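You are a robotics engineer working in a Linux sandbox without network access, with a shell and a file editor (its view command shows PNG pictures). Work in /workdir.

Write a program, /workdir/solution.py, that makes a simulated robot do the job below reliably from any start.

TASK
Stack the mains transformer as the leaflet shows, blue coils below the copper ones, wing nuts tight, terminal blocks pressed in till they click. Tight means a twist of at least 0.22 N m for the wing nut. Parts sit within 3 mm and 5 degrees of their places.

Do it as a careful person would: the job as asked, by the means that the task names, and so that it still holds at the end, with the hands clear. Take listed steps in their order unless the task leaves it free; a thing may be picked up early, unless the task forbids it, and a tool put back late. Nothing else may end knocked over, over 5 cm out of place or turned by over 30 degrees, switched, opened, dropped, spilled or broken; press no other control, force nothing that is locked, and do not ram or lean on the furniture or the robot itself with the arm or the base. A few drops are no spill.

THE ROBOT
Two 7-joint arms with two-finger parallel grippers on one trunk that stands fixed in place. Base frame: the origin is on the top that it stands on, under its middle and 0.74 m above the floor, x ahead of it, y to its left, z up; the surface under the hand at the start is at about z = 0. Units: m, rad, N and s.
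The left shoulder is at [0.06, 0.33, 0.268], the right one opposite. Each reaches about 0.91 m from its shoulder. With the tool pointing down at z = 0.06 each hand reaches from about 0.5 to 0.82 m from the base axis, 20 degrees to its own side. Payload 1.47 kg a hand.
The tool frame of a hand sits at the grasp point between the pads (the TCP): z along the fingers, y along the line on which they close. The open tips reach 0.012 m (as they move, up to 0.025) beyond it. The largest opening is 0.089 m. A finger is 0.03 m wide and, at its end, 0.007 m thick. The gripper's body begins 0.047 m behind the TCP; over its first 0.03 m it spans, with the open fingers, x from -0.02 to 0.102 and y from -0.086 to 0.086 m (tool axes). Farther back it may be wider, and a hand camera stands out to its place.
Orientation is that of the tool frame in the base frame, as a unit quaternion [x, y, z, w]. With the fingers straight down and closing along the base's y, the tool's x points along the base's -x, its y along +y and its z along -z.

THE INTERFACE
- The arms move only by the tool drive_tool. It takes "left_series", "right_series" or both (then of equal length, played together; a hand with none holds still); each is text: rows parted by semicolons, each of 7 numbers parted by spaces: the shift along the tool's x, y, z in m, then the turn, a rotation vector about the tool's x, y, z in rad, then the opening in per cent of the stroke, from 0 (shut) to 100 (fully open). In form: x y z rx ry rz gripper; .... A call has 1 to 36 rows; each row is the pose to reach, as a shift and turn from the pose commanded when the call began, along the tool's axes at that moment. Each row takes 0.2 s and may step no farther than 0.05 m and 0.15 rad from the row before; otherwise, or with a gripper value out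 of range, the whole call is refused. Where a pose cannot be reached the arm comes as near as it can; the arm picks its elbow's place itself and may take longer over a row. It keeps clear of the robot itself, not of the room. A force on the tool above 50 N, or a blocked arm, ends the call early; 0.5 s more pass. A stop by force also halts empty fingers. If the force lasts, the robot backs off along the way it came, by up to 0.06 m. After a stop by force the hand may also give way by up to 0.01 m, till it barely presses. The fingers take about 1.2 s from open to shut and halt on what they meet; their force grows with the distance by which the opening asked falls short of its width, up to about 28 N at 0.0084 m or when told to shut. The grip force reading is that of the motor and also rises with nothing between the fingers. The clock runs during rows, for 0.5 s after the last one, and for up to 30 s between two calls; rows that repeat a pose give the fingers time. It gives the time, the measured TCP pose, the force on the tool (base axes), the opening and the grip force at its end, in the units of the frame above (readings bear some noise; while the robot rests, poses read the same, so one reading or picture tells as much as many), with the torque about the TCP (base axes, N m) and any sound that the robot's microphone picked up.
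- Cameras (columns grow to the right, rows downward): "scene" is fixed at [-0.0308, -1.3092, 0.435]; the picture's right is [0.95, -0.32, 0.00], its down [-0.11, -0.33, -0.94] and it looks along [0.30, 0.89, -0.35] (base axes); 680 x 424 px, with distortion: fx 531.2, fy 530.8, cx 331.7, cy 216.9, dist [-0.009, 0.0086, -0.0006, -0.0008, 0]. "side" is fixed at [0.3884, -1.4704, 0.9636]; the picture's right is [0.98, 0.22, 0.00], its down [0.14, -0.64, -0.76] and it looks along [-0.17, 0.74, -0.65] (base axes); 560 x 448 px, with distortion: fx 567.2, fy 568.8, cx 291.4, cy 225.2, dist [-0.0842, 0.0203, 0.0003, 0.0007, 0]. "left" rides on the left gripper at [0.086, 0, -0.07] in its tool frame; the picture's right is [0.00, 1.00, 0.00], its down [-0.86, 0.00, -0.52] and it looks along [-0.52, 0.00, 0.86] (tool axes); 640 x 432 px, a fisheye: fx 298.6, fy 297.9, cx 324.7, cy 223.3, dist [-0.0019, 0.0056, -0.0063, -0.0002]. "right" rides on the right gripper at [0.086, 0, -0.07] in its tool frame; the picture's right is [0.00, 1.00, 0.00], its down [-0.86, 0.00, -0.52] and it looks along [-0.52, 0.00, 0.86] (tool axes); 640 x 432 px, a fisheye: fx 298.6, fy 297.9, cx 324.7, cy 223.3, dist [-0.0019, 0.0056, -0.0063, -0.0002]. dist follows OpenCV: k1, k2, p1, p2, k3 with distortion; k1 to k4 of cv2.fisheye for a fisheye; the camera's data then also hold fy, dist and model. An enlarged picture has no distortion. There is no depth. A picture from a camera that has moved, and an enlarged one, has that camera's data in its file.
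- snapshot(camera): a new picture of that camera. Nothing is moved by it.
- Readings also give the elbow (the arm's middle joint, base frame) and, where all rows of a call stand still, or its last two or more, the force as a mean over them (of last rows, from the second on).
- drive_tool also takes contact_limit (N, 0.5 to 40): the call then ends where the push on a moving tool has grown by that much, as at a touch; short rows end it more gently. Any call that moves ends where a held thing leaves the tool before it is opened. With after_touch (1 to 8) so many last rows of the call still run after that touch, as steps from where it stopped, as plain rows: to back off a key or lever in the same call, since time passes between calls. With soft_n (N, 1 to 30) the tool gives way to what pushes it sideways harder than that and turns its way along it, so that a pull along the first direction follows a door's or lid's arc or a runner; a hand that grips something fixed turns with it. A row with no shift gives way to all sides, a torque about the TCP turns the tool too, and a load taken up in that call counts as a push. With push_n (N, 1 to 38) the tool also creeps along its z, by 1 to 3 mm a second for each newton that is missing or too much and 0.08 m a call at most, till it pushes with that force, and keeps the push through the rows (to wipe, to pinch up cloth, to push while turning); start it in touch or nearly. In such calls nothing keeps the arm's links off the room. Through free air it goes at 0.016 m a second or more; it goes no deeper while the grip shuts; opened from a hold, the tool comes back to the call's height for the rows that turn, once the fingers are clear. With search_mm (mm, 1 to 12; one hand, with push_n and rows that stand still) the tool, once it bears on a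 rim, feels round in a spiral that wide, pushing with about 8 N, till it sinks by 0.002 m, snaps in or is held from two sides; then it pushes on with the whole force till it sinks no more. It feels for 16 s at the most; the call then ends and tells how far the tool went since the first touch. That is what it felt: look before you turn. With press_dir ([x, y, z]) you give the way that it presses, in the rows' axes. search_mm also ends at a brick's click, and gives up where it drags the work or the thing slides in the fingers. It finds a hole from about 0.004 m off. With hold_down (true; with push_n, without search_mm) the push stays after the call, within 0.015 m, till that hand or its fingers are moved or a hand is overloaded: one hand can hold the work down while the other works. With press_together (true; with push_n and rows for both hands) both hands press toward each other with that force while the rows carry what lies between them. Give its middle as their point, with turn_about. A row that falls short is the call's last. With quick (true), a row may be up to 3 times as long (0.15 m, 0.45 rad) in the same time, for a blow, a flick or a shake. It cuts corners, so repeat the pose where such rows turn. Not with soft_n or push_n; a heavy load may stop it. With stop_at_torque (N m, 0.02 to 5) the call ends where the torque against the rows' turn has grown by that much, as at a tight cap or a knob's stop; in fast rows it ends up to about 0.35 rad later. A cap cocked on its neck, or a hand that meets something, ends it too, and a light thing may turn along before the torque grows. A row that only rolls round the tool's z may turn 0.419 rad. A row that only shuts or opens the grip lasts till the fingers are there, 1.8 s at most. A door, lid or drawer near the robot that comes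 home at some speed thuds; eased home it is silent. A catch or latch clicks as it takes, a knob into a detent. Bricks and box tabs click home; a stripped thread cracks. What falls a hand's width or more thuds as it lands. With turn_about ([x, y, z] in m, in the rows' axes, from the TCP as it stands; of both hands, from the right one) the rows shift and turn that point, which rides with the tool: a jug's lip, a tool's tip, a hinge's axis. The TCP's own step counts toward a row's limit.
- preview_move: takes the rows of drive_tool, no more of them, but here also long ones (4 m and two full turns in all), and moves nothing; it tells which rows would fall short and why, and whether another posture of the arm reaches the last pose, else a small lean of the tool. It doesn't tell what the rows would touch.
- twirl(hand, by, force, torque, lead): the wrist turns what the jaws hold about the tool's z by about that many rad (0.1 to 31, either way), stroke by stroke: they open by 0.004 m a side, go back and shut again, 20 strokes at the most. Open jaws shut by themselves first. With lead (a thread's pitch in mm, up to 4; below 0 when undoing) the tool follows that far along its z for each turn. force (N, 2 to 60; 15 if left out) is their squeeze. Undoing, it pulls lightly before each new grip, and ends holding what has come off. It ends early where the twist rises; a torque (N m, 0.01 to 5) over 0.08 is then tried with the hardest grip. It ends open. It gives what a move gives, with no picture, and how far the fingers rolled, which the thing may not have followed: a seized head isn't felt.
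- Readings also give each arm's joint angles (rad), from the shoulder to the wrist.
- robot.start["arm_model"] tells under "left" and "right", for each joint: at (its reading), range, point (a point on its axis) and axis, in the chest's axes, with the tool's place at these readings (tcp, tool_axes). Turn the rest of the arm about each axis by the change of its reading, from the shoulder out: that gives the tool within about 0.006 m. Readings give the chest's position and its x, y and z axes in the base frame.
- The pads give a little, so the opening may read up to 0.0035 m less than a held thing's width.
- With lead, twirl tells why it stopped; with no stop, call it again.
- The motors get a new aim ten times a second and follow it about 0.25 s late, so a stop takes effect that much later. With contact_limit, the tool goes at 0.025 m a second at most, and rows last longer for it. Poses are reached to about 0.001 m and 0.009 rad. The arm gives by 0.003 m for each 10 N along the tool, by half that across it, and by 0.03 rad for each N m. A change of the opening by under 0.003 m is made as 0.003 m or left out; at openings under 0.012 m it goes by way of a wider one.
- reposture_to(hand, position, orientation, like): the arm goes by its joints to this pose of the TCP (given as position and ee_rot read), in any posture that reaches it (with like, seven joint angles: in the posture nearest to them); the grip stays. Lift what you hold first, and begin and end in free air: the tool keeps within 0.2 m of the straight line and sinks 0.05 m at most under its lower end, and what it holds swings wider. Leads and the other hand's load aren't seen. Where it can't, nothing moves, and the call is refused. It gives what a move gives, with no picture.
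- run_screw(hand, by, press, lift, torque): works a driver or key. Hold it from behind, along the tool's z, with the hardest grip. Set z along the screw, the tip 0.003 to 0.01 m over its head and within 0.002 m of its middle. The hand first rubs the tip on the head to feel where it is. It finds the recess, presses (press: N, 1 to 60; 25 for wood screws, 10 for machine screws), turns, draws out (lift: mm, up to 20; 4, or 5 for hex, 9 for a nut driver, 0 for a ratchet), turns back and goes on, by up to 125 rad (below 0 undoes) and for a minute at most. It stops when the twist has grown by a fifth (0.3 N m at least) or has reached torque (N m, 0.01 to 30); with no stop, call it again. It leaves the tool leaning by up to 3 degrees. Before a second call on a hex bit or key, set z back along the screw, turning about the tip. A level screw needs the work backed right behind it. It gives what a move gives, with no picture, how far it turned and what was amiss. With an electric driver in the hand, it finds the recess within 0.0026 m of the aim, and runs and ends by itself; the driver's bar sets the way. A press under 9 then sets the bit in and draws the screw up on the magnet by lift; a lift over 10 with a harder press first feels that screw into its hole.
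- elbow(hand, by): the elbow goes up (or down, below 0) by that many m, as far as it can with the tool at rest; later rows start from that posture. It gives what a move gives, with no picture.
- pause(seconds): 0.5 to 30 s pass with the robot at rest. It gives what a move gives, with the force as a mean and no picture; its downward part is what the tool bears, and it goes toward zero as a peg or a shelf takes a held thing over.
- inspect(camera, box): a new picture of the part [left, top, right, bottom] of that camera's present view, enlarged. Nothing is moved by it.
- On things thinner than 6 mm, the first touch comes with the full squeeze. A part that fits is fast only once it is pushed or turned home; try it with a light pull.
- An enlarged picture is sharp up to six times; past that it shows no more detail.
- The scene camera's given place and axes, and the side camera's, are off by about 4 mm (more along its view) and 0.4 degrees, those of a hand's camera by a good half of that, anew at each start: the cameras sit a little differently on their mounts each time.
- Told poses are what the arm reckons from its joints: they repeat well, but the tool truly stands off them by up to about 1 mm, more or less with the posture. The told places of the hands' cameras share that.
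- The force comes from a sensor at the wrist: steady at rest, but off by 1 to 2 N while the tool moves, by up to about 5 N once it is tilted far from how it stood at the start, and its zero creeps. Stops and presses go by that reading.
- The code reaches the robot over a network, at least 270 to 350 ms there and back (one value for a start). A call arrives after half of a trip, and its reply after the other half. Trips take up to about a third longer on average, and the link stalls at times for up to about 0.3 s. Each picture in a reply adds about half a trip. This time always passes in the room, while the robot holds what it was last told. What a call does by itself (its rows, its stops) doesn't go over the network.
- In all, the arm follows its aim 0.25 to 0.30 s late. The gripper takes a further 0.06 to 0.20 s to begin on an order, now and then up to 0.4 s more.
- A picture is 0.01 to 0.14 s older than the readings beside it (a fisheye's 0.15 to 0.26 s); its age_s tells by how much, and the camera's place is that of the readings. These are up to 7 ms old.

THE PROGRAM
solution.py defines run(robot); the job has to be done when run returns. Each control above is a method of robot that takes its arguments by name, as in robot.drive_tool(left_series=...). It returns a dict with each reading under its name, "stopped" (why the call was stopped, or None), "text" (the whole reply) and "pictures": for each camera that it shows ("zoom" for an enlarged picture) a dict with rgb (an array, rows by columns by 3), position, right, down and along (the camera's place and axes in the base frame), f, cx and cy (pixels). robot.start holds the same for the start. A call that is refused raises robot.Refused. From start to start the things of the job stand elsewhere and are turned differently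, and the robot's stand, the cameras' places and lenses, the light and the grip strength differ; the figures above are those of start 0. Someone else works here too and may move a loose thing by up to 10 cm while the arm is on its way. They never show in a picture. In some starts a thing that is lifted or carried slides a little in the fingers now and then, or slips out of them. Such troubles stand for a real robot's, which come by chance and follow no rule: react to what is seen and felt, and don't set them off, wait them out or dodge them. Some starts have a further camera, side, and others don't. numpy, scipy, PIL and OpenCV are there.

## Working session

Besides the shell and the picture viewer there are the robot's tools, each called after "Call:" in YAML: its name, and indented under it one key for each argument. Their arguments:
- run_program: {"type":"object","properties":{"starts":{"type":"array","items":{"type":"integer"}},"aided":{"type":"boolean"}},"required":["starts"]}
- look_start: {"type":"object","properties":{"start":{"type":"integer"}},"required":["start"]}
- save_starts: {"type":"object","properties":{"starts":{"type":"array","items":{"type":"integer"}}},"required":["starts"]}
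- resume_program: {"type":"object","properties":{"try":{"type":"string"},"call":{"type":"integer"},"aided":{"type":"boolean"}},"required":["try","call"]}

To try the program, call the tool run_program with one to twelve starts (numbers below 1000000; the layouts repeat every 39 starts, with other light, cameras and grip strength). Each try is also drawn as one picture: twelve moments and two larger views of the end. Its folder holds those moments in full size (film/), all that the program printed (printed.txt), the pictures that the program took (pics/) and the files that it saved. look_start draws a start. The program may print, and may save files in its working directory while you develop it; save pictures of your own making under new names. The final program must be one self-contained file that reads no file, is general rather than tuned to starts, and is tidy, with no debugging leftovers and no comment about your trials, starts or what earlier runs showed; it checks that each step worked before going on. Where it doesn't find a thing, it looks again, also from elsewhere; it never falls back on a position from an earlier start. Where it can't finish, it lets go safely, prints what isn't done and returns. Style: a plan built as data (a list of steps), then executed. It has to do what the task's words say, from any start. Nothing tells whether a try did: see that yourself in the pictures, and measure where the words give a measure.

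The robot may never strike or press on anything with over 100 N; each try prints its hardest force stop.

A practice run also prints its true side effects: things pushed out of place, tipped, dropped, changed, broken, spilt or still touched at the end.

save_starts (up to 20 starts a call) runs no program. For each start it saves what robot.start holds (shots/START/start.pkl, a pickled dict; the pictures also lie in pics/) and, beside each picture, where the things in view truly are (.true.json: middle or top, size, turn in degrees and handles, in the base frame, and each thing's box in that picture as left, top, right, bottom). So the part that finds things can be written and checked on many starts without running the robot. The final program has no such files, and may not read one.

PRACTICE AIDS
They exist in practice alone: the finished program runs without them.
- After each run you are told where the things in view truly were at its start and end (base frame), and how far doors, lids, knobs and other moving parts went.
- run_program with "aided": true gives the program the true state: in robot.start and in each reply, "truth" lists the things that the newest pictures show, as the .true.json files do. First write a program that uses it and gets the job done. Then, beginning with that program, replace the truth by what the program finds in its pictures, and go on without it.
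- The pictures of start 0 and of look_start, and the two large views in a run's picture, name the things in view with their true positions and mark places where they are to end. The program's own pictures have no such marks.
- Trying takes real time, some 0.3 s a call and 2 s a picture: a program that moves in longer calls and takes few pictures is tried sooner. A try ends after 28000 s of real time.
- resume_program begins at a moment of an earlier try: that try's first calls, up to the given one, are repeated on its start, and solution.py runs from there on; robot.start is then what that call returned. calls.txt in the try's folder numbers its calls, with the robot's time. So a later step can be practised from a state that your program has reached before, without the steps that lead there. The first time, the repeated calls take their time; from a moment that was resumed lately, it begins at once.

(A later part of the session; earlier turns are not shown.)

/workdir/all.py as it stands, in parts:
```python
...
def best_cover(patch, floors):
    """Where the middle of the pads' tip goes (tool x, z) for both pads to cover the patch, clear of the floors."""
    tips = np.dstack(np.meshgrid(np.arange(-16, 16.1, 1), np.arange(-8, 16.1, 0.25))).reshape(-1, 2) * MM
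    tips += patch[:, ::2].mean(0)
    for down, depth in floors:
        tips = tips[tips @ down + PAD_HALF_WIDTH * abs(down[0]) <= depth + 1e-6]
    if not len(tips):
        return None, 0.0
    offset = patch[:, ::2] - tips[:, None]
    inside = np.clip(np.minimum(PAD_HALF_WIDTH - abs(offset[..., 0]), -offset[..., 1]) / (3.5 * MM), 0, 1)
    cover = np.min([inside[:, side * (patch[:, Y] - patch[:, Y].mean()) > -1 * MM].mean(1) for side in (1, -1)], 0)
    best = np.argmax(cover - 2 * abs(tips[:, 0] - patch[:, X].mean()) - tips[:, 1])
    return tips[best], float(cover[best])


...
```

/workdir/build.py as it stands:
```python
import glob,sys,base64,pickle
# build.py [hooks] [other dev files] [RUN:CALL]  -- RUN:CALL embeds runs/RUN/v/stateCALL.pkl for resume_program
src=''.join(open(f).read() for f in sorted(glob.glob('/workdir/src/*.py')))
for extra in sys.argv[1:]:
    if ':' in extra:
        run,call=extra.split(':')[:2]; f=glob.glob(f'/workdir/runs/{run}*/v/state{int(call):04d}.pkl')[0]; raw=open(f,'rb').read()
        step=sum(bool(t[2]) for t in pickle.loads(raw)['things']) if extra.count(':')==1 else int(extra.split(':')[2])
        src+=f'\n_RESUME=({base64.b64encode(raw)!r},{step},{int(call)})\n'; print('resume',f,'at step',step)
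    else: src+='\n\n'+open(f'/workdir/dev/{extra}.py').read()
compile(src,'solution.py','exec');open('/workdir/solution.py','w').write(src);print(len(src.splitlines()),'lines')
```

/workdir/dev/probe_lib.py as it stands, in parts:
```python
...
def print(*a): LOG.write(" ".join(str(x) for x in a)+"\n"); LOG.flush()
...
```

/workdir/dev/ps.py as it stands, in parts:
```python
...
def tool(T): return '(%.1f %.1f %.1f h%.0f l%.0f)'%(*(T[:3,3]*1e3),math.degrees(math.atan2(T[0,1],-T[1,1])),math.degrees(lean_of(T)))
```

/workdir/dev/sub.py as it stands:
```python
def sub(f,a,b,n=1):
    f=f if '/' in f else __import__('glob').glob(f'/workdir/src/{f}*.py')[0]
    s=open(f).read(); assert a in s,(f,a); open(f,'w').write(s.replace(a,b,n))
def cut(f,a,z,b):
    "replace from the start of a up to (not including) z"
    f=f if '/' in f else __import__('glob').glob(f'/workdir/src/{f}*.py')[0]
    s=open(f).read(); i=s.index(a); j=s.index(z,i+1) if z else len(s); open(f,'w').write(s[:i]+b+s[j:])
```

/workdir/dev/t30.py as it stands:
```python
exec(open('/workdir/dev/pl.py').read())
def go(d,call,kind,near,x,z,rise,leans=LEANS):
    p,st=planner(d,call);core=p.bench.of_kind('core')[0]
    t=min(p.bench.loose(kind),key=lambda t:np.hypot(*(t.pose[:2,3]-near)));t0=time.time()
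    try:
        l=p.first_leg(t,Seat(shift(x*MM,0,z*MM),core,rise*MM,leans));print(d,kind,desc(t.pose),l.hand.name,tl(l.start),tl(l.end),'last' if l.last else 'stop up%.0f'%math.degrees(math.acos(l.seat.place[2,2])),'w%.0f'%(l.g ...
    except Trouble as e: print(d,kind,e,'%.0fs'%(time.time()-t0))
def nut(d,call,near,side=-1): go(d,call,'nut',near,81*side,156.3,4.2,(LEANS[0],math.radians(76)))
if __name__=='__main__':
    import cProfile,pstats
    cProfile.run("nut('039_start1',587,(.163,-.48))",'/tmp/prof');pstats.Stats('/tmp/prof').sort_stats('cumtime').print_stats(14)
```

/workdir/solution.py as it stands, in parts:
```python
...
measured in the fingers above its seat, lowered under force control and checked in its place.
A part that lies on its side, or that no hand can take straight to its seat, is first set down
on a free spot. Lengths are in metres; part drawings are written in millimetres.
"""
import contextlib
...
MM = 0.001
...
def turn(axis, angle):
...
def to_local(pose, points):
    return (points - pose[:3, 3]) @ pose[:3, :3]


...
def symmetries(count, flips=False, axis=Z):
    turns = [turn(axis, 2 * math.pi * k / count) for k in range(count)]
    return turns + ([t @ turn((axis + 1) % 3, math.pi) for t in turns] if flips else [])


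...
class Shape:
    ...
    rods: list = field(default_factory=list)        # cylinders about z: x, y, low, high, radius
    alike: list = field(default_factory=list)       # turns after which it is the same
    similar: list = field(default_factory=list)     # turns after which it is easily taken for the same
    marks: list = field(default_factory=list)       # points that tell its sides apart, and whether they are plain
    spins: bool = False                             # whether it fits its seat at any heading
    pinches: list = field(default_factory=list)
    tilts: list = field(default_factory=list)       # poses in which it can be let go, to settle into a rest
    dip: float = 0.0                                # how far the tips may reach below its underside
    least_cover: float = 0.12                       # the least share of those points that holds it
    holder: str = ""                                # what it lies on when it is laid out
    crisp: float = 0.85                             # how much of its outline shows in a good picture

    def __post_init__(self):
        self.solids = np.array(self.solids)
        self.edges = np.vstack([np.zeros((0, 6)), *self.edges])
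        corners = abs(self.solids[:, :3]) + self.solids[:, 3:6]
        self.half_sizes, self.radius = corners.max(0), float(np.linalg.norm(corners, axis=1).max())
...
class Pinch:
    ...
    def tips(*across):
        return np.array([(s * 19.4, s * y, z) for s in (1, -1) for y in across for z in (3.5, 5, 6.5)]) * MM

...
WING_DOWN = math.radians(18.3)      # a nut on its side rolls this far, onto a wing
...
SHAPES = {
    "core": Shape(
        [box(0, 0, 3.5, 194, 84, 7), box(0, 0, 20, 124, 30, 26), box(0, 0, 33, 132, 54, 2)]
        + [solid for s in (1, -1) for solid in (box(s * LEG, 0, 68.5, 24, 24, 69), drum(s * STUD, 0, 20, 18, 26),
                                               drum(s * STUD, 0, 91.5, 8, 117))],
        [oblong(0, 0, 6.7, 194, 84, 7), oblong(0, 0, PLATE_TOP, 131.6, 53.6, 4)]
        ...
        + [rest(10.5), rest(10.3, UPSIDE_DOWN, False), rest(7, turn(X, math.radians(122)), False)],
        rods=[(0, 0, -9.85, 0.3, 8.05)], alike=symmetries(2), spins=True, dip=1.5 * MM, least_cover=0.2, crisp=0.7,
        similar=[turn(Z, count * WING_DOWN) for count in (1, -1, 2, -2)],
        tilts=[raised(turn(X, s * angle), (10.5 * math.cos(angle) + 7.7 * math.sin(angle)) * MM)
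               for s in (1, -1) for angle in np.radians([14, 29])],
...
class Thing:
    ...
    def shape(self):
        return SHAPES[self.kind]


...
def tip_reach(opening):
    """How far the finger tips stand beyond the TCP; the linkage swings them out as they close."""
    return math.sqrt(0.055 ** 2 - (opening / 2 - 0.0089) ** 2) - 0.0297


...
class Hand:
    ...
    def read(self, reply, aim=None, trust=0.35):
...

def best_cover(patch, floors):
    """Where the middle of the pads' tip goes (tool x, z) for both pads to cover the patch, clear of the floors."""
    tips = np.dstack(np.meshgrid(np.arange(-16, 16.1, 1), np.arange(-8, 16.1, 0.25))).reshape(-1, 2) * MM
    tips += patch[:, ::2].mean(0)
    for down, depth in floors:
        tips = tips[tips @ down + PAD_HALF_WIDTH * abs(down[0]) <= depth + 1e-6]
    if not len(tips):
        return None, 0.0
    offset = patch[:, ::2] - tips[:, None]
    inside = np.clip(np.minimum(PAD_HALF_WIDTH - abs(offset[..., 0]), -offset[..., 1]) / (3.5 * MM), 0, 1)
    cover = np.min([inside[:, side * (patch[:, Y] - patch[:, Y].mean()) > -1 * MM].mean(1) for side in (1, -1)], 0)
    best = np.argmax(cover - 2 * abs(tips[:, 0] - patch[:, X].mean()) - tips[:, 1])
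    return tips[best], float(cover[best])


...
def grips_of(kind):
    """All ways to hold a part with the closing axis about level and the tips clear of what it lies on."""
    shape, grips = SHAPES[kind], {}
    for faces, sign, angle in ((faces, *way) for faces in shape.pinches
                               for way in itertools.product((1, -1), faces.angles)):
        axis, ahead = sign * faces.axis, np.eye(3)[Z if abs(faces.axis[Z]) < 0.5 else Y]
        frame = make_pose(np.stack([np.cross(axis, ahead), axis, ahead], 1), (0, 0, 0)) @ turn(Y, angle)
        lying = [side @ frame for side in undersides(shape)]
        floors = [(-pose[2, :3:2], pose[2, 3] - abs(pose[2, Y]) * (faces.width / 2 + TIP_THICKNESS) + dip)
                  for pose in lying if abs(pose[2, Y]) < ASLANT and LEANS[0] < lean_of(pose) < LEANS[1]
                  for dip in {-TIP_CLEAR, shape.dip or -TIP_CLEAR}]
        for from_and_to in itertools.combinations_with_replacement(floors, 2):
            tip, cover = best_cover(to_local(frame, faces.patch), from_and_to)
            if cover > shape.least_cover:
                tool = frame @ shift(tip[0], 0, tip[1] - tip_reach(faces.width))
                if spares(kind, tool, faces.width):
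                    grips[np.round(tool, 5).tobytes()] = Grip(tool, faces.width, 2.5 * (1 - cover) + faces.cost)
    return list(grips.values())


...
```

```bash
cd /workdir && python3 - <<'E'
exec(open('/workdir/dev/sub.py').read())
sub('b','''    least_cover: float = 0.12 ''','''    bite: float = 0.0                               # how far past a pinch's points they go where there is room
    least_cover: float = 0.12 ''')
sub('b','''        rods=[(0, 0, -9.85, 0.3, 8.05)], alike=symmetries(2), spins=True, dip=1.5 * MM, least_cover=0.2, crisp=0.7,
        similar=[turn(Z, count * WING_DOWN) for count in (1, -1, 2, -2)],
''','''        rods=[(0, 0, -9.85, 0.3, 8.05)], alike=symmetries(2), spins=True, dip=1.5 * MM, bite=9 * MM, least_cover=0.2,
        crisp=0.7, similar=[turn(Z, count * WING_DOWN) for count in (1, -1, 2, -2)],
''')
sub('f','def best_cover(patch, floors):','def best_cover(patch, floors, bite=0.0):')
sub('f','''    best = np.argmax(cover - 2 * abs(tips[:, 0] - patch[:, X].mean()) - tips[:, 1])
    return tips[best], float(cover[best])
''','''    cover += 25 * np.clip(tips[:, 1] - patch[:, Z].max() - 3.5 * MM, 0, bite)
    best = np.argmax(cover - 2 * abs(tips[:, 0] - patch[:, X].mean()) - tips[:, 1])
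    return tips[best], float(cover[best])
''')
sub('f','best_cover(to_local(frame, faces.patch), from_and_to)','best_cover(to_local(frame, faces.patch), from_and_to, shape.bite)')
sub('b','bite=9 * MM','bite=6 * MM')
sub('b',"# how far past a pinch's points they go where there is room","# how much deeper than needed they go where there is room")
sub('a','''A part that lies on its side, or that no hand can take straight to its seat, is first set down
on a free spot. Lengths are in metres; part drawings are written in millimetres.''','''A part that lies on its side, or that no hand can take straight to its seat, is first set down
on a free spot; one that lies in a corner is slid into the open. A part that is lost on the way
is searched for. Lengths are in metres; part drawings are written in millimetres.''')
E
python3 build.py && awk 'length>120{print FILENAME": "FNR}' src/*.py; python3 - <<'E'
exec(open('/workdir/solution.py').read())
import collections
out=[]
for g in grips_of('nut'):
    f=[p for p in SHAPES['nut'].pinches if abs(abs(p.axis@g.tool[:3,1])-1)<1e-3]
    loc=to_local(g.tool,f[0].patch); tip=tip_reach(g.width)
    out.append((round(float(tip-loc[:,2].min())*1e3),round(float(loc[:,0].mean())*1e3),round(g.cost,1)))
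print(len(out),sorted(collections.Counter(out).items()))
E
cat dev/route.py | head -40
```

```text
2502 lines
232 [((2, -8, 1.9), 2), ((3, -12, 1.2), 1), ((3, -8, 1.5), 2), ((3, -7, 1.8), 2), ((3, 3, 1.7), 2), ((3, 8, 1.5), 2), ((4, -13, 1.2), 6), ((4, -12, 1.1), 2), ((4, -12, 1.2), 1), ((4, -11, 1.0), 2), ((4, -3, 1.0), 2), ((4, 0, 1.1), 2), ((4, 3, 1.0), 2), ((4, 11, 1.0), 2), ((4, 12, 1.1), 2), ((5, -13, 1.1), 2), ((5, -12, 0.7), 2), ((5, -12, 0.8), 4), ((5, -11, 0.4), 4), ((5, -11, 0.8), 2), ((5, -10, 0.5), 2), ((5, -9, 0.7), 2), ((5, -7, 0.4), 2), ((5, -6, 0.7), 2), ((5, -4, 0.5), 2), ((5, -2, 0.6), 2), ((5, 2, 0.6), 4), ((5, 4, 0.5), 2), ((5, 6, 0.7), 2), ((5, 7, 0.4), 2), ((5, 11, 0.4), 2), ((5, 11, 0.8), 2), ((5, 12, 0.7), 2), ((6, -11, 0.3), 8), ((6, -11, 0.4), 2), ((6, -10, 0.2), 2), ((6, -7, 0.2), 2), ((6, 0, 0.1), 2), ((6, 10, 0.2), 2), ((6, 11, 0.3), 2), ((7, -12, 0.3), 2), ((7, -11, 0.1), 2), ((7, -10, -0.0), 6), ((7, -10, 0.1), 12), ((7, -9, 0.1), 2), ((7, -6, 0.0), 2), ((7, 0, 0.0), 4), ((7, 6, 0.0), 2), ((7, 9, 0.1), 2), ((7, 10, 0.0), 6), ((7, 10, 0.1), 4), ((8, -11, 0.1), 4), ((8, -10, -0.0), 4), ((8, -8, -0.0), 2), ((8, 0, -0.1), 2), ((8, 0, 2.8), 8), ((8, 10, -0.0), 4), ((9, -11, 0.0), 4), ((9, 0, -0.1), 4), ((10, -10, -0.2), 4), ((10, -10, -0.1), 8), ((10, 0, 1.5), 8), ((10, 10, -0.2), 4), ((10, 10, -0.1), 4), ((11, -10, -0.2), 4), ((11, 0, -0.3), 4), ((12, 0, -0.4), 2), ((13, -1, -0.4), 2), ((13, 0, -0.4), 4), ((13, 1, -0.4), 2), ((14, -7, -0.4), 2), ((14, -6, -0.4), 4), ((14, -4, -0.4), 2), ((14, -3, -0.4), 2), ((14, -2, -0.4), 2), ((14, 2, -0.4), 2), ((14, 6, -0.4), 2)]
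# route.py SEED N KINDS : offline routes from random rests
exec(open('/workdir/dev/t30.py').read().split("if __name__")[0])
import re
rng=np.random.default_rng(int(sys.argv[1]));kinds=sys.argv[3].split(',')
runs=[d.split('/')[-1] for d in sorted(glob.glob('/workdir/runs/04[12]_start*'))]
def seat_of(p,kind):
    n=len([t for t in p.bench.fitted if t.kind==kind])
    f=[s for name,s in PLAN if name==kind][n]
    return Seat(shift(f.x*MM,0,f.z*MM),p.bench.of_kind(f.holder)[0],f.rise*MM,f.leans)
for case in range(int(sys.argv[2])):
    d=rng.choice(runs);kind=rng.choice(kinds).replace('_',' ')
    calls=[int(m) for m in re.findall(r'^\[(\d+) \d+ \d+s\] LEG '+kind,open(f'/workdir/runs/{d}/log.txt').read(),re.M)]
    if not calls: continue
    call=int(rng.choice(calls))
    try: p,st=planner(d,call);seat=seat_of(p,kind)
    except Exception as e: continue
    if not p.bench.loose(kind): continue
    t=p.bench.loose(kind)[0];S=t.shape;mid=p.bench.room.pose[1,3]
    for _ in range(200):
        r=S.rests[rng.integers(len(S.rests)) if len(sys.argv)<5 else int(sys.argv[4])].pose@S.alike[rng.integers(len(S.alike))]
        P=shift(rng.uniform(.06,.52),mid+rng.uniform(-.5,.5))@turn(Z,rng.uniform(0,6.283))@r
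        P=raised(P,p.bench.floor_under(P[:3,3]));pts=to_world(P,S.outline(np.ones(3))[:,:3])
        if clearance(np.c_[pts,np.zeros(len(pts))][None],p.bench.besides(t))[0]>-0.3*MM: break
    t.pose=P;out=[];t0=time.time();res='LOOP'
    head=f'{d}:{call} {kind} ({desc(P)} up{np.round(P[2,:3],2)})'
    for k in range(7):
        try: l=p.first_leg(t,seat)
        except Trouble as e: res=str(e);break
        out.append('%s%s l%.0f>%.0f c%.1f'%(l.hand.name[0],'*'*l.grip.rough,math.degrees(lean_of(l.start)),math.degrees(lean_of(l.end)),l.grip.cost))
        if l.last: res='ok';break
        t.pose=l.seat.settled(S)
        if kind=='nut' and abs(l.seat.place[2,X])<.05 and abs(t.pose[2,X])>.1:
            t.pose=[q for q in similar_poses(S,levelled(S,l.seat.place,0)) if abs(q[2,X])>.1][rng.integers(2)]
    print(res,len(out),head,'|',', '.join(out),'%.0fs'%(time.time()-t0),flush=True)
```

```bash
cd /workdir && python3 - <<'E'
exec(open('/workdir/dev/sub.py').read())
sub('f','''    """Where the middle of the pads' tip goes (tool x, z) for both pads to cover the patch, clear of the floors."""
''','''    """Where the middle of the pads' tip goes (tool x, z) for both pads to cover the patch, clear of the floors,
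    and how well they do: 1 for all of it, and a little more for going deeper by up to bite."""
''')
E
python3 build.py && (timeout 400 python3 dev/route.py 5 8 nut > /tmp/r1.txt 2>&1 & timeout 400 python3 dev/route.py 6 8 nut > /tmp/r2.txt 2>&1; wait); cut -c1-200 /tmp/r1.txt /tmp/r2.txt; python3 build.py hooks; rm -rf src_047; cp -r src src_047
```

```text
2503 lines
ok 1 042_start46:735 nut (297.0 -288.0 18.0 yaw -160.6 up[ 0. -1.  0.]) | r l-30>60 c0.0 4s
ok 2 041_start5:454 nut (260.1 283.0 8.0 yaw 143.2 up[ 0. -1.  0.]) | r l30>-31 c0.0, r l-0>0 c-0.4 2s
ok 2 041_start42:589 nut (184.9 -53.1 8.0 yaw -156.9 up[ 0.31 -0.95  0.  ]) | l l0>62 c2.8, r l-0>0 c-0.4 7s
LOOP 7 042_start43:743 nut (164.6 321.8 10.3 yaw -46.0 up[ 0.  0. -1.]) | r* l-30>-30 c0.0, r l-0>-0 c0.3, r l-0>-0 c0.1, r l-0>-0 c0.1, r l-0>-0 c0.1, l l-0>-0 c0.4, l l-0>-0 c0.4 209s
ok 1 042_start53:445 nut (60.6 -183.0 8.0 yaw -22.8 up[ 0. -1.  0.]) | r l-30>60 c0.0 4s
ok 2 042_start48:855 nut (430.9 -471.8 18.0 yaw -126.3 up[-0.31 -0.95  0.  ]) | r l0>62 c2.8, r l-0>-0 c-0.4 7s
LOOP 7 041_start49:790 nut (427.5 -398.9 10.3 yaw -64.9 up[ 0. -0. -1.]) | r* l0>0 c0.0, r l-0>-0 c0.1, r l-0>-0 c0.1, r l-0>-0 c0.1, r l-30>-30 c0.7, l l-15>-15 c0.4, l l-0>-0 c0.3 129s
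ok 1 041_start8:577 nut (229.8 -27.0 20.5 yaw -4.5 up[0. 0. 1.]) | r l-0>-0 c-0.4 1s
ok 1 041_start19:799 nut (451.1 -632.0 10.5 yaw -7.7 up[0. 0. 1.]) | r l-0>0 c-0.4 0s
LOOP 7 042_start43:871 nut (348.6 -451.3 10.3 yaw 67.1 up[ 0.  0. -1.]) | r l0>0 c0.3, r l0>0 c0.1, l l-0>-0 c0.1, l l-0>-0 c0.1, l l-0>-0 c0.4, r l0>0 c0.1, r l0>0 c0.1 216s
ok 2 042_start43:743 nut (308.3 -466.7 7.0 yaw 131.8 up[ 0.   -0.85 -0.53]) | r l62>-31 c1.1, l l-0>0 c-0.4 8s
ok 3 041_start19:487 nut (330.0 -321.7 17.0 yaw 150.5 up[ 0.    0.85 -0.53]) | r l-17>15 c1.0, r l0>62 c2.8, l l-0>-0 c-0.4 20s
ok 2 042_start53:445 nut (506.4 -410.4 8.0 yaw 142.1 up[ 0.31 -0.95  0.  ]) | r l0>62 c2.8, l l-0>0 c-0.4 7s
ok 2 042_start41:453 nut (465.4 -458.5 8.0 yaw 132.0 up[ 0.31 -0.95  0.  ]) | r l0>62 c2.8, r l-0>-0 c-0.4 9s
2624 lines
```

```bash
cd /workdir && tail -3 solution.py | cut -c1-100 && grep -c "_RESUME=(" solution.py; diff -rq src src_047
```

```text
    except Exception:
        log(_tb.format_exc());print(_tb.format_exc()[-300:])
    _save_state();log('END')
0
```

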